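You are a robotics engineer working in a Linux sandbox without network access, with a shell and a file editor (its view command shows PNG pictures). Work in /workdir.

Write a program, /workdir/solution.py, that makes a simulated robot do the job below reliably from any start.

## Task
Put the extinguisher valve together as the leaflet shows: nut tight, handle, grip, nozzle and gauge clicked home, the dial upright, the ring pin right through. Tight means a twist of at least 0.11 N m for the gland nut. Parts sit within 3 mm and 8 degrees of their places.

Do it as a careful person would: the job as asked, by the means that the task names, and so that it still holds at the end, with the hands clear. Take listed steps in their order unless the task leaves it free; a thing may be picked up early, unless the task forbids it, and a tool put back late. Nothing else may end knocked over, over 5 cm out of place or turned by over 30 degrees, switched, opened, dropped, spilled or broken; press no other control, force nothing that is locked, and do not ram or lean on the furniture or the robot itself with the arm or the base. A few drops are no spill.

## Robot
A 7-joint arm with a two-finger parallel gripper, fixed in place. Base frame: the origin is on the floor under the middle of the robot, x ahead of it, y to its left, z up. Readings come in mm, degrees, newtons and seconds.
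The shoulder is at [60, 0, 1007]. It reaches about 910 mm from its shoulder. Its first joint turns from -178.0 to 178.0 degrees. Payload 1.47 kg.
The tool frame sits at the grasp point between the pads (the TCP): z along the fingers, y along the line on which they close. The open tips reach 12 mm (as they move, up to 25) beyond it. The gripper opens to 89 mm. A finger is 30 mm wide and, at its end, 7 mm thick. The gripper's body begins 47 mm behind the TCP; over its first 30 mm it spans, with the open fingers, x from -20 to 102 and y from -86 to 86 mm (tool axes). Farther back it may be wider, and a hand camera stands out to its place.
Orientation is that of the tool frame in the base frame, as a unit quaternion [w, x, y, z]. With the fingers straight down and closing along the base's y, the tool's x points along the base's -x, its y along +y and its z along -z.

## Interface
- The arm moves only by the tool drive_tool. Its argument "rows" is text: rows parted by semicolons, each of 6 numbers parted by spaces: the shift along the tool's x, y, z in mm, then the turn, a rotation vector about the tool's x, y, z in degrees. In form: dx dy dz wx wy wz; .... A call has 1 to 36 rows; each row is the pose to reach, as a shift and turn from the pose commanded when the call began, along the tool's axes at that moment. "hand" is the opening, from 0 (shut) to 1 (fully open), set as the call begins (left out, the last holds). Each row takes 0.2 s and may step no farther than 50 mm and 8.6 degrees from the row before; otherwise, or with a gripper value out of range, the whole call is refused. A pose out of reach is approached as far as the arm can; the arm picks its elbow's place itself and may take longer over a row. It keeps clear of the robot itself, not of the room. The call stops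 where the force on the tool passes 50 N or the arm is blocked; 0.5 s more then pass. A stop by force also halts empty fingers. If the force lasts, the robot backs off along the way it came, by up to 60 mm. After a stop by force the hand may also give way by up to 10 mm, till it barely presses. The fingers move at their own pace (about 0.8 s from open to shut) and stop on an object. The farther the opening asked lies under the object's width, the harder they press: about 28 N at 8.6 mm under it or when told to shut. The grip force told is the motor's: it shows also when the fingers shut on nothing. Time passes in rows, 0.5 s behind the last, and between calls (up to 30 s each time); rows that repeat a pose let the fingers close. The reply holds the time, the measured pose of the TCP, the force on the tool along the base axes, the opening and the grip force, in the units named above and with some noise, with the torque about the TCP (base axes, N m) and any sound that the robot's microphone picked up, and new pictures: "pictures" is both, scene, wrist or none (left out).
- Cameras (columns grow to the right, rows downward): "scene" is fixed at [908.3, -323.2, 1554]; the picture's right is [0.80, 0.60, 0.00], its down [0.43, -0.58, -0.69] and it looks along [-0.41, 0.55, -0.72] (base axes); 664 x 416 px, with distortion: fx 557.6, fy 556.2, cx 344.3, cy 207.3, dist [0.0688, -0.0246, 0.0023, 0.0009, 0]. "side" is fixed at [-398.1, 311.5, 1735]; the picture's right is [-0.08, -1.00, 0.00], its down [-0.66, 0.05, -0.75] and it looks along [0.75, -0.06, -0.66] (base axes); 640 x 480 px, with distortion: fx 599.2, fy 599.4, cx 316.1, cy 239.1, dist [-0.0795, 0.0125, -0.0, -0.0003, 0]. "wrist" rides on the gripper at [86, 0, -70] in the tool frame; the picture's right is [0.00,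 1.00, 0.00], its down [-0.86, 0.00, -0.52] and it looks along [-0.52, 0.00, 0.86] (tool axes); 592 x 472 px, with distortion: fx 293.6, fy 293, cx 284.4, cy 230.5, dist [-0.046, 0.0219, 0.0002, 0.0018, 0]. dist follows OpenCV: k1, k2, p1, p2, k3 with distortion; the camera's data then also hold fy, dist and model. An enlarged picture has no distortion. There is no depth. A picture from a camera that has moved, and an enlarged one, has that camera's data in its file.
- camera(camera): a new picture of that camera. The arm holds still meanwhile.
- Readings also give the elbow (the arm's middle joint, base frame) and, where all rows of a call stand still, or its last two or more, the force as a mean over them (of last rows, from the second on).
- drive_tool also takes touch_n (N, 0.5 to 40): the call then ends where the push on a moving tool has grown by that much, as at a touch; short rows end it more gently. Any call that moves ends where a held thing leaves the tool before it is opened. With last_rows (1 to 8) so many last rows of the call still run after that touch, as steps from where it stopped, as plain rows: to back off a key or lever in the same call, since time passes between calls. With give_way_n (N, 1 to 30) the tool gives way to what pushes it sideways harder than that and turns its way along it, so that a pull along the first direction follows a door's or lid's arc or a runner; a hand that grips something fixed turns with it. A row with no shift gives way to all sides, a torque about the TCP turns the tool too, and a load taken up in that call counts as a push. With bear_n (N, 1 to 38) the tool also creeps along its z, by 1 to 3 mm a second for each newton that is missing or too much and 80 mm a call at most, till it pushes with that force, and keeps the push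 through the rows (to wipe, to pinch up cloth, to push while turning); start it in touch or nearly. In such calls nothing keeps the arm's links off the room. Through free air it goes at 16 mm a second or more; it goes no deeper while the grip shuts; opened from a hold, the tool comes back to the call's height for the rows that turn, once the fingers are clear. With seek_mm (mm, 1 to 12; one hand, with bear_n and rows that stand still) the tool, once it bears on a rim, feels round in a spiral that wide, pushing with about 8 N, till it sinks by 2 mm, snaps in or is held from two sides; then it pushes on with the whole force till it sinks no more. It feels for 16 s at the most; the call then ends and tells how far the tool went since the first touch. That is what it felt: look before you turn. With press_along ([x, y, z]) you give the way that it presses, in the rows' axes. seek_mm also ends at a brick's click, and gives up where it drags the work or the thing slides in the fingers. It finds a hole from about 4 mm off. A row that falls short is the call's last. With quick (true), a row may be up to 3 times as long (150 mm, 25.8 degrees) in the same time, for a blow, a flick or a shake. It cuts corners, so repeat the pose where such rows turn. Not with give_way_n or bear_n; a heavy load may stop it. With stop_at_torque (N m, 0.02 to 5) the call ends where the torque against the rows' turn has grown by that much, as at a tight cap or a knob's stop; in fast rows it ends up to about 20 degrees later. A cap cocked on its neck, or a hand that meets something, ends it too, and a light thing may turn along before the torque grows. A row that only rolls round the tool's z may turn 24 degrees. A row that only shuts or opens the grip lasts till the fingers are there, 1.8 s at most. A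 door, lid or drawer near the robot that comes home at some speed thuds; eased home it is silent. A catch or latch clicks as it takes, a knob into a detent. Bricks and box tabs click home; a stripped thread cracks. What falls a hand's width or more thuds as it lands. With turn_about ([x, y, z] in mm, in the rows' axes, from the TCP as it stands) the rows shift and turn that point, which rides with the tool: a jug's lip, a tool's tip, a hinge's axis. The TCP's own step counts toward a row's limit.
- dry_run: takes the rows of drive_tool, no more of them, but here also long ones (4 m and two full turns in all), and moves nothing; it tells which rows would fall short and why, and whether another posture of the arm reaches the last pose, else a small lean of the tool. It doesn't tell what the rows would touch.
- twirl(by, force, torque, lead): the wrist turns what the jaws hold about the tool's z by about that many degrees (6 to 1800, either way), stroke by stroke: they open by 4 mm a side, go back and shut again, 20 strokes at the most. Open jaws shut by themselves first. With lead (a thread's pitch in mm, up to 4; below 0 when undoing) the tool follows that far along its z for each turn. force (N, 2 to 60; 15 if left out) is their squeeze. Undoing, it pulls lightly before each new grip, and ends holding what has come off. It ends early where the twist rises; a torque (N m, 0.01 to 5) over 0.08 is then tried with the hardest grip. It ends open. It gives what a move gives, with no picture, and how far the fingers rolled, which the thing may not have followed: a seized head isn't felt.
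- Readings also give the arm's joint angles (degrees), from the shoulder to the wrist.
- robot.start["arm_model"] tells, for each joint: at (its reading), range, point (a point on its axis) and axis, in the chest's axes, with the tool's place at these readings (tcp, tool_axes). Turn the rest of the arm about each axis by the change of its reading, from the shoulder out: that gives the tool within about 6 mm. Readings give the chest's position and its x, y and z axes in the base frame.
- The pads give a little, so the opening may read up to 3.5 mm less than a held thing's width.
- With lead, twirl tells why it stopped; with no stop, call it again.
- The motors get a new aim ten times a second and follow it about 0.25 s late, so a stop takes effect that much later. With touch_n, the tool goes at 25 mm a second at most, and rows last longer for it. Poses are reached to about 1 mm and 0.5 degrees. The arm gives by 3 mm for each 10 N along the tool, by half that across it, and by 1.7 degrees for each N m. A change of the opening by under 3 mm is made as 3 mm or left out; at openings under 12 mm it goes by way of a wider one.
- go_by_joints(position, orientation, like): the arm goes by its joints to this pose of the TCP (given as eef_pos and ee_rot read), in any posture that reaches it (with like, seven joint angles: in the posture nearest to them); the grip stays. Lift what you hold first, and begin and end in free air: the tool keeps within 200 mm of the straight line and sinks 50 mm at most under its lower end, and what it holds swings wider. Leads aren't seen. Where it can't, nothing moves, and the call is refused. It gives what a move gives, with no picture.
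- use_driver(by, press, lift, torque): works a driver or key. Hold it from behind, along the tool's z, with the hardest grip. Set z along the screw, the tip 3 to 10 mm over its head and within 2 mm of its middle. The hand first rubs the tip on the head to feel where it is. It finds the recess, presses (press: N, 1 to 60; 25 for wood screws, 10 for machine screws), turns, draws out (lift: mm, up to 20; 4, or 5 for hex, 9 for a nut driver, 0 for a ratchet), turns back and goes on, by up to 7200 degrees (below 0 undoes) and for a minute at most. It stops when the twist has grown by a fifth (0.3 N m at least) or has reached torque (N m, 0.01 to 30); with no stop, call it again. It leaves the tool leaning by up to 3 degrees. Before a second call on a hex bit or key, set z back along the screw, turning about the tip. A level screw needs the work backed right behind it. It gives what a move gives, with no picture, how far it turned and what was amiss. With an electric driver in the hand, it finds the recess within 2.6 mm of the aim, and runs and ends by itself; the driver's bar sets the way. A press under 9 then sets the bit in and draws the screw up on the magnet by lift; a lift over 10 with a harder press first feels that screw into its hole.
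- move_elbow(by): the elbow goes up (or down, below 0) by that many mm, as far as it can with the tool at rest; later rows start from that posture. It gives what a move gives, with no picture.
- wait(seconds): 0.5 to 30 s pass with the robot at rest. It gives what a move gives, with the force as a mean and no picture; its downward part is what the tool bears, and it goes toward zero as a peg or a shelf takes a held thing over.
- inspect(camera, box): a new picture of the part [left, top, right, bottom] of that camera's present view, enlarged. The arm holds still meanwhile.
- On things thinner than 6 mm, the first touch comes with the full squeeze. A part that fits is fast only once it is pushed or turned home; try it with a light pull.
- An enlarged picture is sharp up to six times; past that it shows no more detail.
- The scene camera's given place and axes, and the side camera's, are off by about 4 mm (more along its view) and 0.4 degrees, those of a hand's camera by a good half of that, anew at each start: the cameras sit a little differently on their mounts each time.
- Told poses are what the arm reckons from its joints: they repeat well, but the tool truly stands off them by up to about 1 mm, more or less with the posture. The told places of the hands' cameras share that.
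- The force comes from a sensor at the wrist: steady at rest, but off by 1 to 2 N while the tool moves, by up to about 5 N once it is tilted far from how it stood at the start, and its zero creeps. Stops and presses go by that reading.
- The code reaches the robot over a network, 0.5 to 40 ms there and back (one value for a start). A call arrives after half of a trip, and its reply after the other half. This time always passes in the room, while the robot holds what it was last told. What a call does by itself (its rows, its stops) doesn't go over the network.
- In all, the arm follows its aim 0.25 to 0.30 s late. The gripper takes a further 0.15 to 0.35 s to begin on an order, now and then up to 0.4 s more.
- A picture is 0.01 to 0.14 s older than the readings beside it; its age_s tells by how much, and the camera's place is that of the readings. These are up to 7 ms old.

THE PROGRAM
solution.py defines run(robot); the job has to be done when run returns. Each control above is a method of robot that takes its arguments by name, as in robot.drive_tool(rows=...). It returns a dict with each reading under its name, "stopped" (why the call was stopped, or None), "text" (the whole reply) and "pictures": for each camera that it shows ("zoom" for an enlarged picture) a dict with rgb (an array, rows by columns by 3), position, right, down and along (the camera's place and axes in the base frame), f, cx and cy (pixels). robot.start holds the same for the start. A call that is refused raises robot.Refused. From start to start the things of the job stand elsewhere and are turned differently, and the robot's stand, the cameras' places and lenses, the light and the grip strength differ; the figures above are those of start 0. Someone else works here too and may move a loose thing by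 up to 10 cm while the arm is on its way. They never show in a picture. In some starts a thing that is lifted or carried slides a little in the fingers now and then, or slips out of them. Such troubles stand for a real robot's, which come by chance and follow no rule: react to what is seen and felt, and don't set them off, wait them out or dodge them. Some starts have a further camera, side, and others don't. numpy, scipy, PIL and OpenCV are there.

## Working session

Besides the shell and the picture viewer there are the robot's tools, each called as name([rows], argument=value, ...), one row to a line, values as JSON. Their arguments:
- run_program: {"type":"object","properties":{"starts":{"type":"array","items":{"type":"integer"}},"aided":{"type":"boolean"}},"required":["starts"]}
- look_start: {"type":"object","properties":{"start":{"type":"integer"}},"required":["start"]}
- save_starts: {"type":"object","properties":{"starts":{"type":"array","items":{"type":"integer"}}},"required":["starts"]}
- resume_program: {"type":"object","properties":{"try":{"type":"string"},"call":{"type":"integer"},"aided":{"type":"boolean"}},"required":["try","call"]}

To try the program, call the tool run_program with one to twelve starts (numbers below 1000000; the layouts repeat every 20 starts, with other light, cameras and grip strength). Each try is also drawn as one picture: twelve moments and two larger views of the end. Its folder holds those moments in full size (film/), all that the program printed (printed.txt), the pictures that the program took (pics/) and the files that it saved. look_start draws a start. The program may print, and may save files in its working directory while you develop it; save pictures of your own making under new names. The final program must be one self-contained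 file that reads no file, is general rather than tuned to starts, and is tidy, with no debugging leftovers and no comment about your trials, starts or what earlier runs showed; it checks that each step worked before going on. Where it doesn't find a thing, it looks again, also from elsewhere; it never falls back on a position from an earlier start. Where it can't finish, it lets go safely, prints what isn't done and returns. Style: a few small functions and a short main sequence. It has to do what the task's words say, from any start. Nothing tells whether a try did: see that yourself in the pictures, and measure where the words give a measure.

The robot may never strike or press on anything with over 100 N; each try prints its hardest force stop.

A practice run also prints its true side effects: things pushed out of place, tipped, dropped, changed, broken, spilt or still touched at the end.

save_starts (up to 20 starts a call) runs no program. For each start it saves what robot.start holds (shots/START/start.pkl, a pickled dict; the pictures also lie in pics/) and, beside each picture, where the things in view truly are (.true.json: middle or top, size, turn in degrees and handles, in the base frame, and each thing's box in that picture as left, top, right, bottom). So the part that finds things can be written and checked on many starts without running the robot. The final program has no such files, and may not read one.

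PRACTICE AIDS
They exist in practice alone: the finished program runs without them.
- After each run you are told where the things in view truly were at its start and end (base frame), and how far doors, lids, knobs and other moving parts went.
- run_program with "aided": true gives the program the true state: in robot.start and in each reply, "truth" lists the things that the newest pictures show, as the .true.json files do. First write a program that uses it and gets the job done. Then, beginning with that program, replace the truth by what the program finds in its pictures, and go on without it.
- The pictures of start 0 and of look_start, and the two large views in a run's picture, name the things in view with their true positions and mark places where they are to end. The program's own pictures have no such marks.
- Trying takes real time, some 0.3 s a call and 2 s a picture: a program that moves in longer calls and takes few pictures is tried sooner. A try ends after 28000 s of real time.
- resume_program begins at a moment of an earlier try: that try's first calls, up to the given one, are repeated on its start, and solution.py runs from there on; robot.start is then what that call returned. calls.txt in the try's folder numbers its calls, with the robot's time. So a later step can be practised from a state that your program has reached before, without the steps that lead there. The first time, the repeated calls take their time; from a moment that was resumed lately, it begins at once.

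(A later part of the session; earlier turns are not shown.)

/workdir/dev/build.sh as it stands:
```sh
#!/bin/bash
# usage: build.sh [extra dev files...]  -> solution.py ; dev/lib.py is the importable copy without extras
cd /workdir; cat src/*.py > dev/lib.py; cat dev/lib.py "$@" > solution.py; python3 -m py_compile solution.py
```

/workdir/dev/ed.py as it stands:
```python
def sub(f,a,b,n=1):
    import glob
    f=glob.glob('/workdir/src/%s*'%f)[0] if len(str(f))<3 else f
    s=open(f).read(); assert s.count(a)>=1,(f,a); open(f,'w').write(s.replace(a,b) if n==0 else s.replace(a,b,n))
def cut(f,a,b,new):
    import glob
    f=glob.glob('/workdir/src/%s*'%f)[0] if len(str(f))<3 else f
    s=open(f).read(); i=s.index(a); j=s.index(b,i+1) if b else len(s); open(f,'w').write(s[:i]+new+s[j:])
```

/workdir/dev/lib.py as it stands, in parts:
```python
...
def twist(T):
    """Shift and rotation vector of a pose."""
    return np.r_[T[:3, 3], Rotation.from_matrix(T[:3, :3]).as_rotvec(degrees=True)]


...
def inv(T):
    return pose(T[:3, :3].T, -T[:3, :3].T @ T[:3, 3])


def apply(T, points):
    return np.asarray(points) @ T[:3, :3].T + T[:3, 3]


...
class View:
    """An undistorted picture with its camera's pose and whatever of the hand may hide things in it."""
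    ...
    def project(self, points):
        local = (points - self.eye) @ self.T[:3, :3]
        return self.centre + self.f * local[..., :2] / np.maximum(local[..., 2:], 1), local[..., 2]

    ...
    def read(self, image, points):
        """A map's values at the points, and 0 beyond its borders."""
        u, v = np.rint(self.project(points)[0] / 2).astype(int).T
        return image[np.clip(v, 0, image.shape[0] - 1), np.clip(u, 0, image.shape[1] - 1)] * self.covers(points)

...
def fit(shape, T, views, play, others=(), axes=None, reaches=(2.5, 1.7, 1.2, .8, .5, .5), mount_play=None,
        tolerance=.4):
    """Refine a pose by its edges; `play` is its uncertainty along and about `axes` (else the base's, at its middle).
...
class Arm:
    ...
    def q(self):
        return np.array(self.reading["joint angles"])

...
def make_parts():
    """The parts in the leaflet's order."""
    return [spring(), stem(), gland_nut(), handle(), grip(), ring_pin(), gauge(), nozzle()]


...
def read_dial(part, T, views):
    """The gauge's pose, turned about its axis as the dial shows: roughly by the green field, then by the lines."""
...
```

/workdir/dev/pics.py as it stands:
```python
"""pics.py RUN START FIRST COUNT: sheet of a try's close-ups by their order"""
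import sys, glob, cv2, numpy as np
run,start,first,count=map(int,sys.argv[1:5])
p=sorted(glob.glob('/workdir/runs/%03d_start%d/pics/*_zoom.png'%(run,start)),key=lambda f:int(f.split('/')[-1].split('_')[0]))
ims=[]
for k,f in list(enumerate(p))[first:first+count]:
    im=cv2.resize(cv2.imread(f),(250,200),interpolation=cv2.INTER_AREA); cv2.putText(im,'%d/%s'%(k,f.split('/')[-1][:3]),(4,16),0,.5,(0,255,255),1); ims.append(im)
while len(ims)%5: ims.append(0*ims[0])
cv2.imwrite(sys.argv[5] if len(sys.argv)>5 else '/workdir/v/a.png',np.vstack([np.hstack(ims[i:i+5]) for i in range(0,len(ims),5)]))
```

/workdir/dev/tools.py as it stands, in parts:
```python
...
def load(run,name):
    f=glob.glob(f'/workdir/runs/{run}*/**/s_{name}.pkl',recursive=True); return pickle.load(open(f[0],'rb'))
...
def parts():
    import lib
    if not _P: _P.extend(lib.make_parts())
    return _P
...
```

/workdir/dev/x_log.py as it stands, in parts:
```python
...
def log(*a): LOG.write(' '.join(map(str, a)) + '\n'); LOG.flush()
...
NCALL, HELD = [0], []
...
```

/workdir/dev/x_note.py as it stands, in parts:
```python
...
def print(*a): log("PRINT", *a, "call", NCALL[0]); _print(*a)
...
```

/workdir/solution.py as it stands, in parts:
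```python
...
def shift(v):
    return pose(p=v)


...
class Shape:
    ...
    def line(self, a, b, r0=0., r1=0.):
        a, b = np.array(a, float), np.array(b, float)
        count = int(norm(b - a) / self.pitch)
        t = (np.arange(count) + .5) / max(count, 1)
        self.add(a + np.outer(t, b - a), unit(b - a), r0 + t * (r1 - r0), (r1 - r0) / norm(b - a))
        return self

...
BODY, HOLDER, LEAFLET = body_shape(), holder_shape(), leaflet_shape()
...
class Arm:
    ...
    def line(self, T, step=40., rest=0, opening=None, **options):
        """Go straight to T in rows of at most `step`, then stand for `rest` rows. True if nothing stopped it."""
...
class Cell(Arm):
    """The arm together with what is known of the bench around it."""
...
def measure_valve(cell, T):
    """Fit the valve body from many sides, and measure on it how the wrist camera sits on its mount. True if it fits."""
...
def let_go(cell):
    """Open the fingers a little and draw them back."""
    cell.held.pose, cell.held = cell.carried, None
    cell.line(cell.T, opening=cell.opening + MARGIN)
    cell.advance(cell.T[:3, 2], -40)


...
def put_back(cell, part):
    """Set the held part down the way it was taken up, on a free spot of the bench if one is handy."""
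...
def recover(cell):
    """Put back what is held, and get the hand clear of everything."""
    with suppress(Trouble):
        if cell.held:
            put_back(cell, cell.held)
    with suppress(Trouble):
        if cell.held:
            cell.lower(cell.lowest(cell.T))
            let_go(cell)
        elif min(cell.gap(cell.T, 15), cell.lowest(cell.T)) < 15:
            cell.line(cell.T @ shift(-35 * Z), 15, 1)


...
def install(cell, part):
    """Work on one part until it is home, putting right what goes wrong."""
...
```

View /workdir/runs/046_start133/film.png

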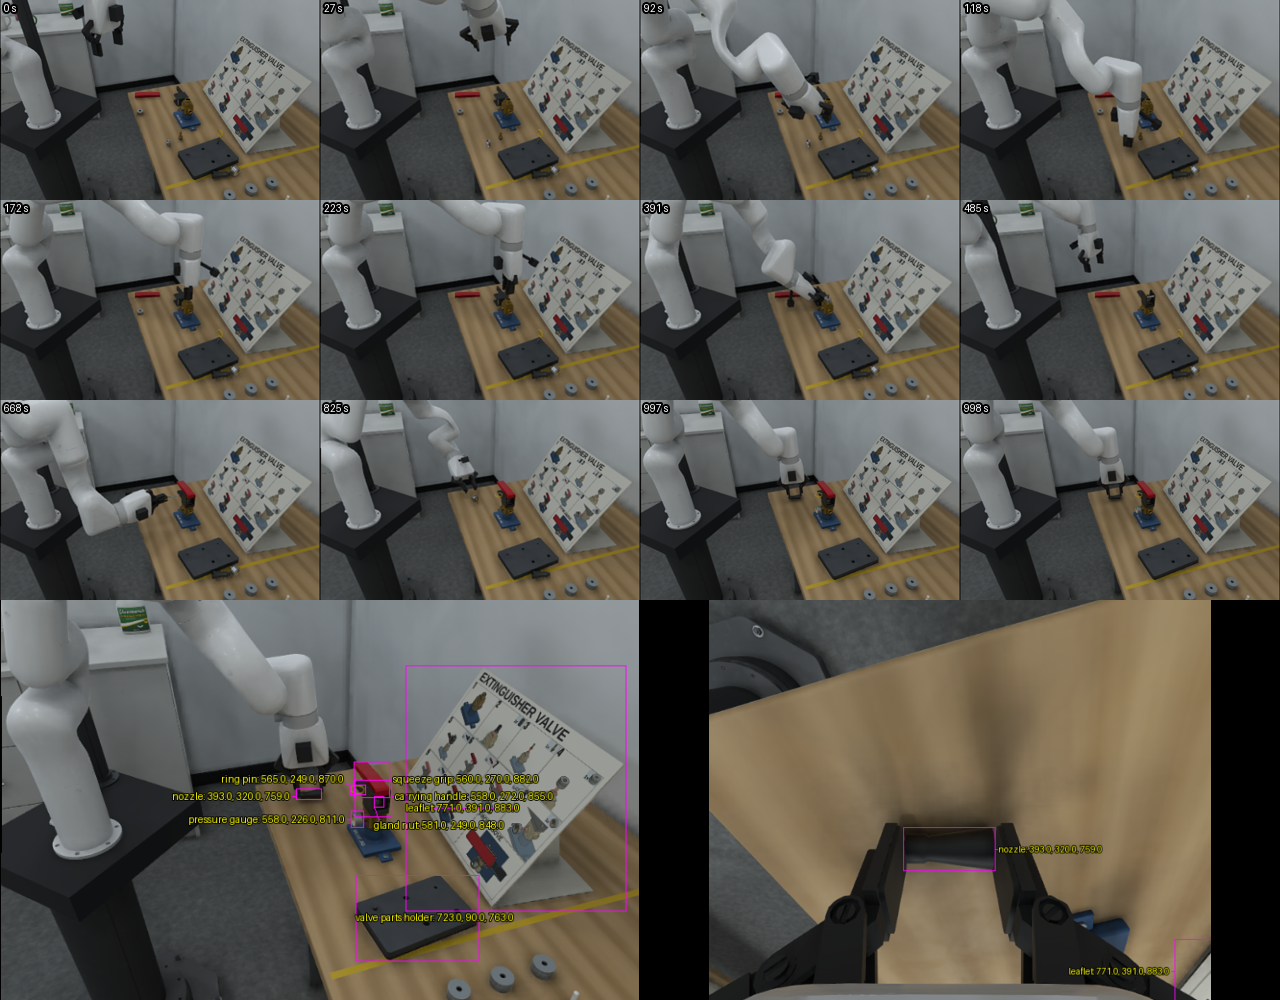

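```bash
cd /workdir && cat > /tmp/e.py <<'EOF'
from ed import *
sub(9, '''    cell.held.pose, cell.held = cell.carried, None
    cell.line(cell.T, opening''', '''    if cell.held:
        cell.held.pose, cell.held = cell.carried, None
    cell.line(cell.T, opening''')
sub(9, '''    """Put back what is held, and get the hand clear of everything."""
    with suppress(Trouble):
        if cell.held:
            put_back(cell, cell.held)
    with suppress(Trouble):
        if cell.held:
            cell.lower''', '''    """Put down what is held, or has slipped and was caught again, and get the hand clear of everything."""
    with suppress(Trouble):
        if cell.held:
            put_back(cell, cell.held)
    with suppress(Trouble):
        cell.line(cell.aim, rest=3)
        if cell.held or cell.opening > 1.5 and cell.reading["grip_force"] > 10:
            cell.lower''')
EOF
dev/py /tmp/e.py; cat > dev/e18.py <<'EOF'
def run(robot):
    import traceback, glob
    first = pickle.load(open("/workdir/shots/133/start.pkl", "rb")); now = robot.start
    robot.start = dict(first, **{k: v for k, v in now.items() if k != "pictures"})
    cell = Cell(robot)
    I = pickle.load(open(glob.glob('/workdir/runs/01[56]_start13/s_all.pkl')[0], 'rb'))
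    V = cell.valve = I['valve'] if isinstance(I, dict) else I[1]; log("valve", V[:3, 3])
    cell.fixtures = [(BODY, V), (LEAFLET, V @ shift(150 * Y))]
    for p in cell.parts[:-1]: p.pose, p.home = V @ shift(p.settles * p.way) @ p.seat, True
    try:
        recover(cell); log("RECOVERED")
        log("valve measured", measure_valve(cell, V), cell.valve[:3, 3])
        install(cell, cell.parts[-1])
    except Exception: log("CRASH", traceback.format_exc()[-900:])
    log("END calls", NCALL[0], "home", "".join("01"[int(p.home)] for p in cell.parts))
EOF
bash dev/build.sh dev/x_log.py dev/x_note.py dev/e18.py && sed -n '/^def recover/,/^# ---/p' solution.py; cat dev/x_log.py
```

```text
def recover(cell):
    """Put down what is held, or has slipped and was caught again, and get the hand clear of everything."""
    with suppress(Trouble):
        if cell.held:
            put_back(cell, cell.held)
    with suppress(Trouble):
        cell.line(cell.aim, rest=3)
        if cell.held or cell.opening > 1.5 and cell.reading["grip_force"] > 10:
            cell.lower(cell.lowest(cell.T))
            let_go(cell)
        elif min(cell.gap(cell.T, 15), cell.lowest(cell.T)) < 15:
            cell.line(cell.T @ shift(-35 * Z), 15, 1)


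# ---------------------------------------------------------------- assembling

import pickle, time
np.set_printoptions(precision=2, suppress=True, linewidth=200)
LOG = open('log.txt', 'w')
def log(*a): LOG.write(' '.join(map(str, a)) + '\n'); LOG.flush()
TRUTH, PICS, T0 = {}, [], time.time()
KNOWN = ('stopped', 'text', 'time_s', 'eef_pos', 'ee_rot', 'force', 'torque', 'gripper_width', 'grip_force', 'joint angles', 'elbow', 'chest position', 'chest axes', 'truth', 'pictures', "heard", "joints allow a turn about the tool's z of", "mean force")
_call = Arm.call
NCALL, HELD = [0], []
def _logged(self, control, **k):
    try: r = _call(self, control, **k); NCALL[0] += 1
    except Trouble as e:
        log("  REFUSED %d" % NCALL[0], e, "from q", self.q, {a: np.round(b, 2) for a, b in k.items() if a != "rows"}); raise
    for t in r.get("truth", []): TRUTH[t["name"] + (str([round(c / 20) for c in t["centre"][:2]]) if t["name"].startswith("tap") else "")] = t
    if "gripper_width" in r:
        V = getattr(self, "valve", SAME)
        extra = ""
        with suppress(IndexError, AttributeError):
            part = self.held or [p for p in self.parts if not p.home][0]; t = truth_of(part); c = np.array(t["centre"])
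            extra = "| %s %s/%s" % (apply(inv(V), c).round(0), t.get("tilt", 0), t.get("yaw"))
            if self.held: extra += " tool %s" % apply(inv(self.T), c).round(1); HELD.append((NCALL[0], part.name, self.T, c, t.get("tilt", 0), t.get("yaw"), self.opening)); pickle.dump(HELD, open("held.pkl", "wb"))
        log("    %d [%s] t=%.1f r=%d" % (NCALL[0], control[:5], r["time_s"], time.time() - T0), apply(inv(V), r["eef_pos"]).round(1), "w", r["gripper_width"], "F", (V[:3, :3].T @ self.force).round(1), extra, r.get("heard", ""), (r["stopped"] or "")[:60], [(k, r[k]) for k in r if k not in KNOWN and not k.startswith("stopped")] or "")
    elif control == "inspect":
        p = dict(r["pictures"]["zoom"]); ok, p["rgb"] = cv2.imencode(".png", p["rgb"])
        pickle.dump(dict(picture=p, hand=self.T, opening=self.opening, camera=k["camera"], mount=self.mount, q=self.q, truth=r.get("truth"), valve=getattr(self, "valve", None)), open("v_%03d.pkl" % len(PICS), "wb"))
        log("    %d [picture %d]" % (NCALL[0], len(PICS))); PICS.append(1)
    return r
Arm.call = _logged
```

save_starts(starts=[133])

```text
shots/133: start.pkl, pics/000_scene.true.json, pics/000_wrist.true.json, pics/000_side.true.json
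```

resume_program(try="045_start133", call=485, aided=true)

```text
start 133: the program ran to its end; ended at 1149 s after 107 calls; force stops 0; side effects: none; picture: runs/048_start133/film.png
truly, at the start (base frame, mm): valve spring middle [581.0, 83.0, 762.0], turned 171.0 degrees; valve stem middle [607.0, 130.0, 772.0], turned -45.0 degrees; ring pin middle [737.0, 158.0, 791.0], turned -38.0 degrees; gland nut middle [393.0, 197.0, 758.0], turned -26.0 degrees; carrying handle middle [485.0, 372.0, 769.0], turned -43.0 degrees; squeeze grip middle [353.0, 327.0, 758.0], turned -147.0 degrees; pressure gauge middle [812.0, 74.0, 765.0], turned 60.0 degrees; nozzle middle [782.0, 42.0, 759.0], turned 99.0 degrees
truly, at the end (base frame, mm): ring pin middle [565.0, 249.0, 870.0], turned 134.0 degrees; gland nut middle [581.0, 249.0, 848.0], turned 125.0 degrees; carrying handle middle [558.0, 272.0, 855.0], turned -45.0 degrees; squeeze grip middle [560.0, 270.0, 882.0], turned -45.0 degrees; pressure gauge middle [558.0, 226.0, 811.0], turned -45.0 degrees; nozzle middle [616.0, 215.0, 811.0], turned -133.0 degrees; valve parts holder middle [723.0, 90.0, 763.0], turned -38.0 degrees; leaflet middle [771.0, 391.0, 883.0], turned -50.0 degrees; tap bonnet middle [822.0, -20.0, 759.0], turned 135.0 degrees; tap bonnet middle [871.0, 30.0, 759.0], turned 135.0 degrees; tap bonnet middle [921.0, 79.0, 759.0], turned 135.0 degrees; tap plunger middle [960.0, 26.0, 773.0], turned 135.0 degrees
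```

```bash
cd /workdir && head -14 runs/048_start133/log.txt | cut -c1-190; grep "final\|END\|CRASH\|PRINT\|PLAN\|valve meas" runs/048_start133/log.txt | cut -c1-160; python3 dev/final.py
```

```text
valve [580.92 248.09 750.92]
    1 [drive] t=999.1 r=4 [-190.3  -78.7   27.6] w 55.0 F [-1.   0.5  0.6] | [-181.  -79.    9.] 85/162.0   
    2 [drive] t=1000.1 r=4 [-190.3  -78.7   27.6] w 55.0 F [-0.8  0.5  0.3] | [-181.  -79.    9.] 85/162.0  stopped in row 2: the force on the tool changed by as much a 
    3 [drive] t=1001.1 r=5 [-190.3  -78.7   27.6] w 55.0 F [-1.2  0.5  0.6] | [-181.  -79.    9.] 85/162.0  stopped in row 2: the force on the tool changed by as much a 
    4 [drive] t=1002.3 r=6 [-190.3  -78.7   27.5] w 64.0 F [-1.1  0.6  0.6] | [-182.  -79.    8.] 86/147.0   
    5 [drive] t=1003.7 r=6 [-191.   -83.    67.3] w 64.0 F [-0.8  0.4  0.5] | [-182.  -79.    8.] 86/147.0   
RECOVERED
    6 [drive] t=1005.0 r=7 [-191.9  -82.7  128.7] w 64.0 F [-1.   0.7  0.3] | [-182.  -79.    8.] 86/147.0   
    7 [go_by] t=1007.0 r=8 [ 11.1 -82.1 248.2] w 64.0 F [-1.1  0.6  0.7] | [-182.  -79.    8.] 86/147.0   
    8 [drive] t=1008.2 r=8 [ 10.8 -82.  247. ] w 88.9 F [-1.3  0.7  0.7] | [-182.  -79.    8.] 86/147.0   
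    9 [picture 0]
    10 [drive] t=1009.5 r=10 [ 10.5 -82.3 295.4] w 88.9 F [-1.3  0.8  0.5] | [-182.  -79.    8.] 86/147.0   
    11 [go_by] t=1012.8 r=11 [-39.4 -99.5 200.2] w 88.9 F [-0.9  0.1  0.3] | [-182.  -79.    8.] 86/147.0   
    12 [go_by] t=1016.0 r=12 [-95.1   3.4 300.6] w 88.9 F [-0.9  0.5  1.6] | [-182.  -79.    8.] 86/147.0   
valve measured True [580.55 248.54 749.86]
PLAN nozzle rest 0 SEAT 2.6 w 19.4 tilts [40, 52] at [-181.  -80.    9.] call 66
  final nozzle p27 0.96 moved [-0.2  0.4 -0. ] turn [ 0.1 -0.6 -0. ] err [0.4 1.  1.2] tilt 91/90
END calls 107 home 11111111
unused: ['run']
1797 lines; ['note']
```

```bash
cd /workdir && python3 -m py_compile solution.py && cp solution.py /tmp/final_v5.py && cp solution.py dev/final_v5.txt && diff /tmp/final_v4.py solution.py
```

```text
1522c1522,1523
<     cell.held.pose, cell.held = cell.carried, None
---
>     if cell.held:
>         cell.held.pose, cell.held = cell.carried, None
1588c1589
<     """Put back what is held, and get the hand clear of everything."""
---
>     """Put down what is held, or has slipped and was caught again, and get the hand clear of everything."""
1593c1594,1595
<         if cell.held:
---
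>         cell.line(cell.aim, rest=3)
>         if cell.held or cell.opening > 1.5 and cell.reading["grip_force"] > 10:
```

run_program(starts=[134,135,136,137,138,139,153])

```text
start 134: the program ran to its end; ended at 1185 s after 621 calls; force stops 0; side effects: none; picture: runs/049_start134/film.png
truly, at the start (base frame, mm): valve spring middle [496.0, 23.0, 762.0], turned -156.0 degrees; valve stem middle [537.0, 350.0, 772.0], turned -60.0 degrees; ring pin middle [577.0, 245.0, 791.0], turned -30.0 degrees; gland nut middle [389.0, 350.0, 758.0], turned 155.0 degrees; carrying handle middle [434.0, 451.0, 769.0], turned 114.0 degrees; squeeze grip middle [275.0, 321.0, 758.0], turned 29.0 degrees; pressure gauge middle [629.0, 212.0, 772.0], turned -30.0 degrees; nozzle middle [601.0, 27.0, 759.0], turned -49.0 degrees
truly, at the end (base frame, mm): valve spring middle [475.0, 285.0, 826.0], turned -79.0 degrees; valve stem middle [475.0, 284.0, 851.0], turned -57.0 degrees; ring pin middle [459.0, 285.0, 870.0], turned -45.0 degrees; gland nut middle [475.0, 284.0, 848.0], turned -133.0 degrees; carrying handle middle [452.0, 307.0, 855.0], turned -45.0 degrees; squeeze grip middle [454.0, 305.0, 882.0], turned -45.0 degrees; pressure gauge middle [453.0, 262.0, 811.0], turned -45.0 degrees; nozzle middle [509.0, 250.0, 811.0], turned 48.0 degrees
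the gland nut slipped out of the fingers; trying again
the grip slipped out of the fingers; trying again
the nozzle has slid too far in the fingers; trying again

start 135: the program ran to its end; ended at 949 s after 517 calls; force stops 0; side effects: none; picture: runs/049_start135/film.png
truly, at the start (base frame, mm): valve spring middle [332.0, 270.0, 762.0], turned 122.0 degrees; valve stem middle [725.0, 163.0, 772.0], turned -20.0 degrees; ring pin middle [624.0, 120.0, 791.0], turned -26.0 degrees; gland nut middle [490.0, 146.0, 758.0], turned -161.0 degrees; carrying handle middle [455.0, 379.0, 769.0], turned 127.0 degrees; squeeze grip middle [356.0, 325.0, 758.0], turned 135.0 degrees; pressure gauge middle [650.0, 253.0, 762.0], turned -7.0 degrees; nozzle middle [685.0, 21.0, 759.0], turned -53.0 degrees; valve parts holder middle [625.0, 50.0, 762.0], turned -26.0 degrees
truly, at the end (base frame, mm): valve spring middle [510.0, 249.0, 826.0], turned 131.0 degrees; valve stem middle [511.0, 249.0, 851.0], turned -5.0 degrees; ring pin middle [494.0, 250.0, 870.0], turned -46.0 degrees; gland nut middle [511.0, 249.0, 848.0], turned -129.0 degrees; carrying handle middle [488.0, 272.0, 855.0], turned -45.0 degrees; squeeze grip middle [489.0, 270.0, 882.0], turned -45.0 degrees; pressure gauge middle [488.0, 226.0, 811.0], turned -45.0 degrees; nozzle middle [545.0, 214.0, 810.0], turned -126.0 degrees; valve parts holder middle [625.0, 50.0, 763.0], turned -26.0 degrees

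start 136: the program ran to its end; ended at 929 s after 496 calls; force stops 0; side effects: none; picture: runs/049_start136/film.png
truly, at the start (base frame, mm): valve spring middle [21.0, 528.0, 762.0], turned -62.0 degrees; valve stem middle [244.0, 433.0, 772.0], turned 6.0 degrees; ring pin middle [288.0, 635.0, 791.0], turned -7.0 degrees; gland nut middle [296.0, 426.0, 758.0], turned -119.0 degrees; carrying handle middle [156.0, 645.0, 769.0], turned -167.0 degrees; squeeze grip middle [167.0, 435.0, 758.0], turned -133.0 degrees; pressure gauge middle [426.0, 669.0, 762.0], turned -132.0 degrees; nozzle middle [415.0, 518.0, 759.0], turned -158.0 degrees
truly, at the end (base frame, mm): valve spring middle [135.0, 538.0, 826.0], turned -66.0 degrees; valve stem middle [136.0, 537.0, 851.0], turned 20.0 degrees; ring pin middle [123.0, 526.0, 870.0], turned 179.0 degrees; gland nut middle [135.0, 537.0, 848.0], turned -100.0 degrees; carrying handle middle [103.0, 537.0, 855.0], turned 0.0 degrees; squeeze grip middle [105.0, 537.0, 882.0], turned 0.0 degrees; pressure gauge middle [135.0, 505.0, 811.0], turned 0.0 degrees; nozzle middle [184.0, 537.0, 811.0], turned -93.0 degrees
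the spring is no longer where it was; trying again

start 137: the program ran to its end; ended at 1228 s after 683 calls; force stops 0; side effects: none; picture: runs/049_start137/film.png
truly, at the start (base frame, mm): valve spring middle [453.0, 82.0, 762.0], turned 151.0 degrees; valve stem middle [409.0, 130.0, 772.0], turned -122.0 degrees; ring pin middle [665.0, 147.0, 791.0], turned -63.0 degrees; gland nut middle [371.0, 185.0, 758.0], turned -8.0 degrees; carrying handle middle [403.0, 378.0, 769.0], turned 99.0 degrees; squeeze grip middle [293.0, 293.0, 758.0], turned -170.0 degrees; pressure gauge middle [684.0, 20.0, 762.0], turned -137.0 degrees; nozzle middle [627.0, 11.0, 759.0], turned -88.0 degrees
truly, at the end (base frame, mm): valve spring middle [475.0, 214.0, 826.0], turned 163.0 degrees; valve stem middle [475.0, 214.0, 851.0], turned 19.0 degrees; ring pin middle [459.0, 214.0, 870.0], turned -46.0 degrees; gland nut middle [475.0, 214.0, 848.0], turned 6.0 degrees; carrying handle middle [452.0, 237.0, 855.0], turned -45.0 degrees; squeeze grip middle [454.0, 235.0, 882.0], turned -45.0 degrees; pressure gauge middle [453.0, 191.0, 811.0], turned -45.0 degrees; nozzle middle [509.0, 179.0, 810.0], turned 13.0 degrees
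the gland nut is no longer where it was; trying again
the nozzle did not go in; trying again
the nozzle slipped out of the fingers; trying again

start 138: the program ran to its end; ended at 975 s after 529 calls; force stops 0; side effects: none; picture: runs/049_start138/film.png
truly, at the start (base frame, mm): valve spring middle [355.0, -175.0, 762.0], turned -48.0 degrees; valve stem middle [353.0, -266.0, 772.0], turned -156.0 degrees; ring pin middle [446.0, -407.0, 791.0], turned -101.0 degrees; gland nut middle [305.0, -223.0, 758.0], turned 161.0 degrees; carrying handle middle [512.0, -134.0, 769.0], turned 104.0 degrees; squeeze grip middle [372.0, -67.0, 758.0], turned 164.0 degrees; pressure gauge middle [439.0, -539.0, 762.0], turned -86.0 degrees; nozzle middle [373.0, -455.0, 786.0], turned 79.0 degrees; valve parts holder middle [379.0, -425.0, 762.0], turned -101.0 degrees
truly, at the end (base frame, mm): valve stem middle [438.0, -234.0, 851.0], turned -154.0 degrees; ring pin middle [426.0, -223.0, 870.0], turned -89.0 degrees; carrying handle middle [437.0, -202.0, 855.0], turned -90.0 degrees; squeeze grip middle [437.0, -205.0, 882.0], turned -90.0 degrees; pressure gauge middle [405.0, -235.0, 811.0], turned -90.0 degrees; nozzle middle [437.0, -284.0, 810.0], turned 5.0 degrees; valve parts holder middle [379.0, -426.0, 762.0], turned -101.0 degrees
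the gland nut is no longer where it was; trying again
no free way was found; trying again
the hand was held up on its way; trying again

start 139: the program ran to its end; ended at 840 s after 443 calls; force stops 0; side effects: none; picture: runs/049_start139/film.png
truly, at the start (base frame, mm): valve spring middle [725.0, 82.0, 762.0], turned -20.0 degrees; valve stem middle [489.0, 191.0, 772.0], turned 157.0 degrees; ring pin middle [649.0, 209.0, 791.0], turned -56.0 degrees; gland nut middle [411.0, 230.0, 758.0], turned -20.0 degrees; carrying handle middle [467.0, 460.0, 769.0], turned 70.0 degrees; squeeze grip middle [347.0, 324.0, 758.0], turned 149.0 degrees; pressure gauge middle [753.0, 249.0, 762.0], turned 170.0 degrees; nozzle middle [632.0, 123.0, 786.0], turned 124.0 degrees
truly, at the end (base frame, mm): valve spring middle [546.0, 285.0, 826.0], turned -17.0 degrees; valve stem middle [546.0, 284.0, 851.0], turned 158.0 degrees; ring pin middle [530.0, 285.0, 870.0], turned -45.0 degrees; gland nut middle [546.0, 284.0, 848.0], turned 29.0 degrees; carrying handle middle [523.0, 307.0, 855.0], turned -45.0 degrees; squeeze grip middle [525.0, 306.0, 882.0], turned -45.0 degrees; pressure gauge middle [523.0, 262.0, 811.0], turned -45.0 degrees; nozzle middle [580.0, 250.0, 810.0], turned 87.0 degrees

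start 153: the program ran to its end; ended at 1091 s after 575 calls; force stops 0; side effects: none; picture: runs/049_start153/film.png
truly, at the start (base frame, mm): valve spring middle [581.0, 83.0, 762.0], turned 171.0 degrees; valve stem middle [607.0, 130.0, 772.0], turned -45.0 degrees; ring pin middle [737.0, 158.0, 791.0], turned -38.0 degrees; gland nut middle [393.0, 197.0, 758.0], turned -26.0 degrees; carrying handle middle [485.0, 372.0, 769.0], turned -43.0 degrees; squeeze grip middle [353.0, 327.0, 758.0], turned -147.0 degrees; pressure gauge middle [812.0, 74.0, 765.0], turned 60.0 degrees; nozzle middle [782.0, 42.0, 759.0], turned 99.0 degrees
truly, at the end (base frame, mm): valve spring middle [581.0, 249.0, 826.0], turned -177.0 degrees; valve stem middle [581.0, 249.0, 851.0], turned -30.0 degrees; ring pin middle [565.0, 250.0, 870.0], turned 135.0 degrees; gland nut middle [581.0, 249.0, 848.0], turned 125.0 degrees; carrying handle middle [558.0, 272.0, 855.0], turned -45.0 degrees; squeeze grip middle [560.0, 270.0, 882.0], turned -45.0 degrees; pressure gauge middle [559.0, 226.0, 811.0], turned -45.0 degrees; nozzle middle [615.0, 214.0, 811.0], turned -129.0 degrees
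the gauge is no longer where it was; trying again
```

```bash
cd /workdir; dev/py dev/ends.py 49; echo; awk '{printf "%s:%s:%s ", $1,$2,substr($4,1,3)}' runs/049_start138/calls.txt | tr ' ' '\n' | sed -n '115,260p' | tr '\n' ' '; dev/py dev/pics.py 49 138 28 30
```

```text
134 view 52 roll 14.2 (0.76); 135 view 49 roll -0.6 (0.89); 136 view 49 roll -1.9 (0.90); 137 view 47 roll -2.2 (0.88); 138 view 40 roll -0.9 (0.88); 139 view 49 roll 0.8 (0.92); 153 view 46 roll 0.6 (0.86); 
115:172.5:dri 116:178.4:go_ 117:179.5:dri 118:179.5:ins 119:184.3:dri 120:185.3:dri 121:188.6:go_ 122:191.4:dri 123:191.4:ins 124:192.9:dri 125:194.0:dri 126:197.3:go_ 127:198.3:dri 128:200.0:dri 129:200.0:ins 130:201.1:dri 131:207.0:go_ 132:207.9:dri 133:207.9:ins 134:209.5:dri 135:211.3:go_ 136:213.0:go_ 137:213.0:ins 138:214.4:go_ 139:214.4:ins 140:216.7:go_ 141:216.7:ins 142:218.8:go_ 143:218.8:ins 144:220.2:go_ 145:220.2:ins 146:221.4:go_ 147:221.4:ins 148:223.9:go_ 149:225.5:go_ 150:225.5:ins 151:227.6:go_ 152:227.6:ins 153:229.3:go_ 154:229.3:ins 155:230.8:go_ 156:230.8:ins 157:233.0:go_ 158:233.0:ins 159:235.2:go_ 160:235.2:ins 161:258.3:go_ 162:259.1:dri 163:259.1:ins 164:259.9:dri 165:265.6:go_ 166:266.5:dri 167:266.5:ins 168:271.0:dri 169:272.0:dri 170:275.4:go_ 171:278.2:dri 172:278.2:ins 173:279.5:dri 174:280.4:dri 175:283.1:dri 176:284.2:dri 177:285.3:dri 178:286.5:dri 179:288.6:go_ 180:290.2:dri 181:290.2:ins 182:291.3:dri 183:292.2:dri 184:295.7:dri 185:296.8:dri 186:298.1:dri 187:300.2:go_ 188:301.7:dri 189:301.7:ins 190:306.2:go_ 191:306.2:ins 192:307.9:dri 193:310.5:go_ 194:311.4:dri 195:312.3:dri 196:315.3:dri 197:366.3:twi 198:403.2:twi 199:404.7:dri 200:406.4:go_ 201:408.2:dri 202:408.2:ins 203:412.6:go_ 204:412.7:ins 205:417.9:go_ 206:417.9:ins 207:423.2:go_ 208:423.3:ins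 209:432.0:dri 210:435.4:go_ 211:437.4:dri 212:437.4:ins 213:438.8:dri 214:441.5:dri 215:443.3:dri 216:444.4:dri 217:446.0:dri 218:450.1:go_ 219:455.7:dri 220:455.7:ins 221:456.7:dri 222:457.6:dri 223:459.9:dri 224:460.9:dri 225:462.0:dri 226:463.3:dri 227:464.6:dri 228:466.0:go_ 229:467.6:dri 230:467.6:ins 231:469.2:go_ 232:470.6:go_ 233:470.6:ins 234:477.2:dri 235:480.4:go_ 236:482.4:dri 237:482.4:ins 238:483.7:dri 239:484.7:dri 240:487.4:dri 241:489.2:dri 242:490.3:dri 243:491.5:dri 244:493.6:go_ 245:494.5:dri 246:494.5:ins 247:495.5:dri 248:496.4:dri 249:500.6:dri 250:510.2:dri 251:511.3:dri 252:512.5:dri 253:513.6:dri 254:514.7:dri 255:515.8:dri 256:516.9:dri 257:517.6:dri 258:518.8:dri 259:520.1:dri 260:523.9:go_ 
```

View /workdir/v/a.png

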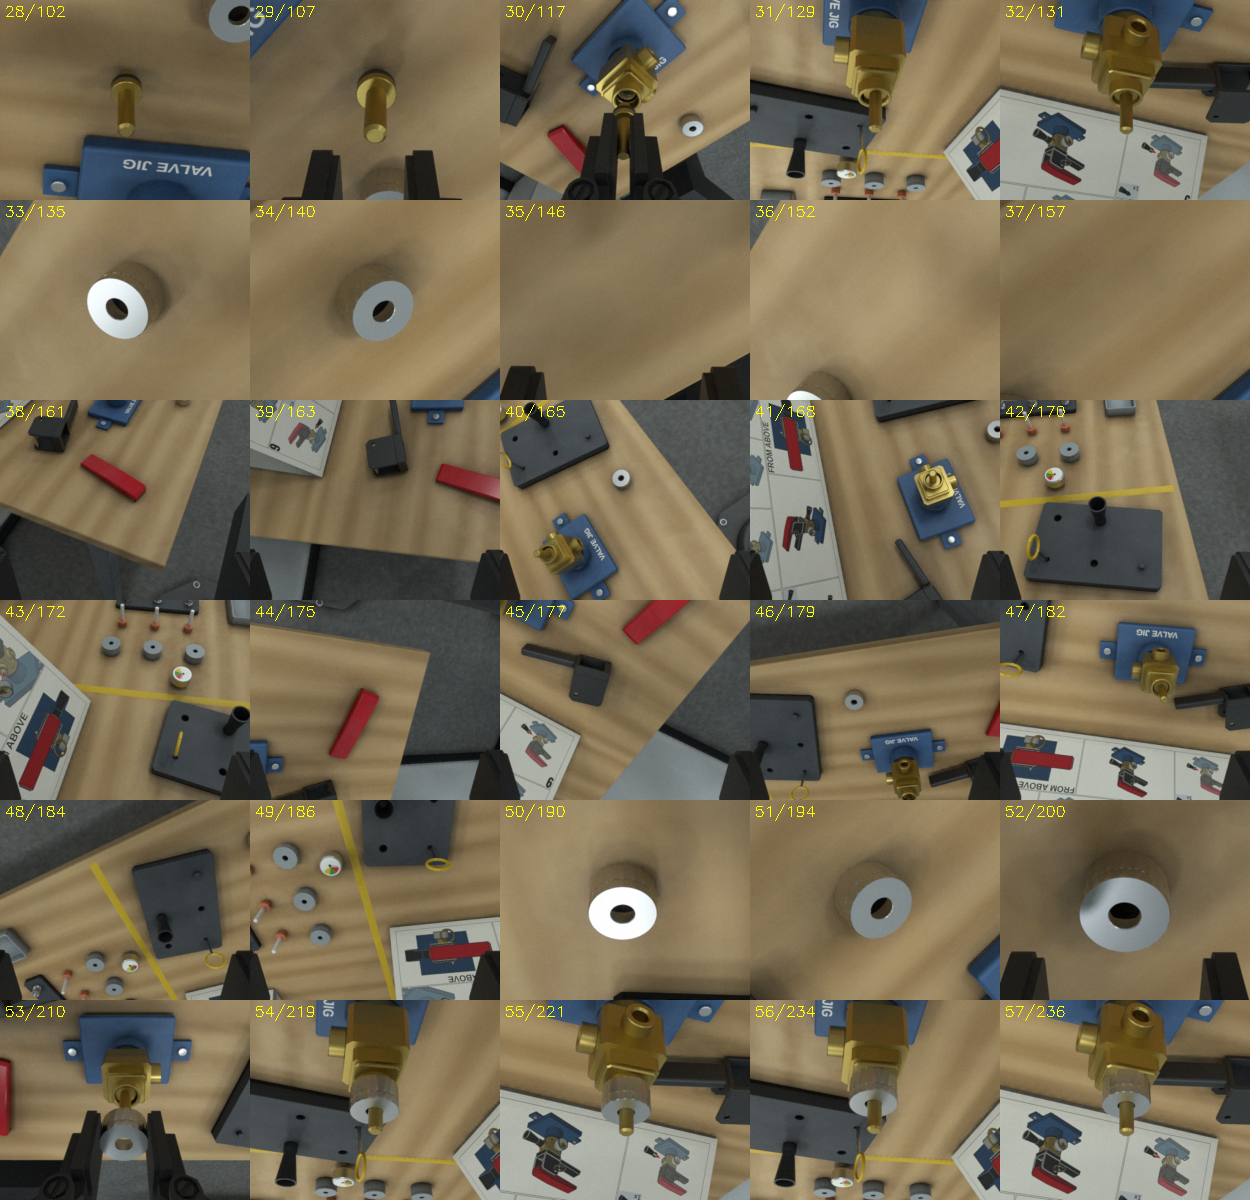

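View /workdir/v/ends.png

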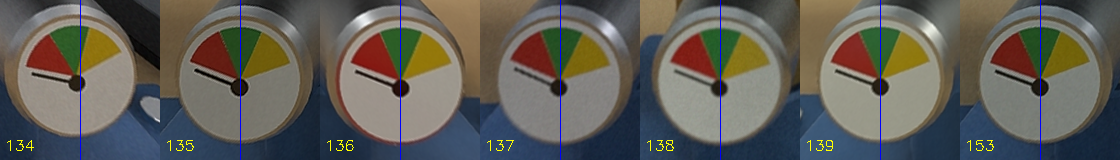

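```bash
cd /workdir && cat > /tmp/t.py <<'EOF'
import glob, cv2, numpy as np, json
p=sorted(glob.glob('/workdir/runs/049_start134/pics/*_zoom.png'),key=lambda f:int(f.split('/')[-1].split('_')[0]))
print(len(p))
cv2.imwrite('/workdir/v/a.png',np.hstack([cv2.imread(f) for f in p[-2:]]))
for f in p[-2:]: print(open(f[:-3]+'json').read())
import pickle
I=pickle.load(open(glob.glob('/workdir/runs/01[56]_start14/s_all.pkl')[0],'rb')); V=I['valve'] if isinstance(I,dict) else I[1]; print(V.round(2))
EOF
dev/py /tmp/t.py
```

```text
126
{"position": [279.5, 237.9, 935.5], "right": [-0.5048, 0.6383, -0.5812], "down": [0.2882, 0.7593, 0.5834], "along": [0.8137, 0.127, -0.5673], "f": 884.0, "cx": 296.3, "cy": 245.7, "age_s": 0.085}
{"position": [433.0, 89.0, 934.6], "right": [-0.9936, 0.1127, -0.0004], "down": [0.0638, 0.5653, 0.8224], "along": [0.093, 0.8171, -0.5689], "f": 879.8, "cx": 300.8, "cy": 242.6, "age_s": 0.097}
[[ 7.1000e-01  7.1000e-01  0.0000e+00  4.7437e+02]
 [-7.1000e-01  7.1000e-01  0.0000e+00  2.8345e+02]
 [-0.0000e+00 -0.0000e+00  1.0000e+00  7.5110e+02]
 [ 0.0000e+00  0.0000e+00  0.0000e+00  1.0000e+00]]
```

View /workdir/v/a.png

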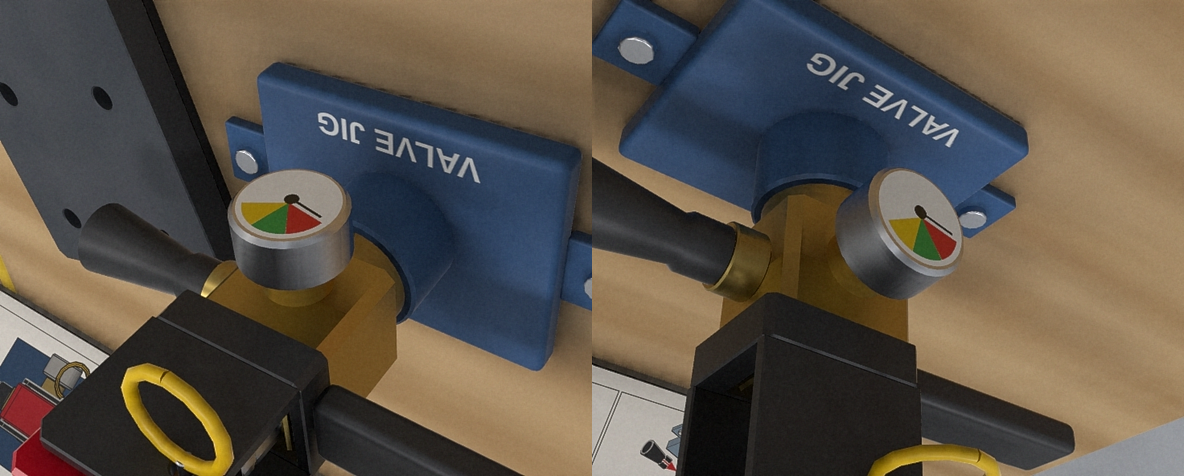

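```bash
cd /workdir && cat > /tmp/t.py <<'EOF'
from tools import *
from lib import *
import json
P=make_parts(); G=P[6]
p=sorted(glob.glob('/workdir/runs/049_start134/pics/*_zoom.png'),key=lambda f:int(f.split('/')[-1].split('_')[0]))
I=pickle.load(open(glob.glob('/workdir/runs/01[56]_start14/s_all.pkl')[0],'rb')); V=I['valve'] if isinstance(I,dict) else I[1]
views=[]
for f in p[-2:]:
    j=json.load(open(f[:-3]+'json')); j['rgb']=cv2.imread(f)[...,::-1].copy(); j.pop('dist',None); views.append(View(j))
T=V@G.seat; th=[(q.shape,V@shift(q.settles*q.way)@q.seat) for q in P]
ims=[]
for v in views:
    U=V
    for _ in range(3): U,s=fit(BODY,U,[v],(5,5,5,.4,.4,.5),th,reaches=(8,6,5,4,3,2.5,1.7,1.2,.8,.5))
    print('body',s,twist(inv(V)@U).round(1)); v.T=V@inv(U)@v.T
    T1=fit(G.shape,T,[v],(2,2,1,1,1,.1),[(BODY,V)],T)[0]
    R=read_dial(G,T1,[v]); print(twist(inv(T)@R).round(1))
    g=np.stack(np.meshgrid(np.linspace(-22,22,400),np.linspace(22,-22,400)),-1).reshape(-1,2)
    uv=v.project(apply(T1,25*Z)+g@T[:3,:2].T)[0].reshape(400,400,2).astype(np.float32)
    im=cv2.remap(v.rgb,uv,None,cv2.INTER_CUBIC); im[:,200]=(0,0,255); ims.append(im)
cv2.imwrite('/workdir/v/b.png',np.hstack(ims)[...,::-1])
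EOF
dev/py /tmp/t.py; dev/py dev/pics.py 49 134 96 30
```

```text
body 0.79234767 [1.9 6.8 0.2 0.1 0.  0.2]
[-0.2 -0.3 -0.   0.1  0.   8.3]
body 0.8509811 [-2.8  6.4 -1.3  0.1 -0.  -0.1]
[ 0.  -0.1 -0.   0.1 -0.1  9.1]
```

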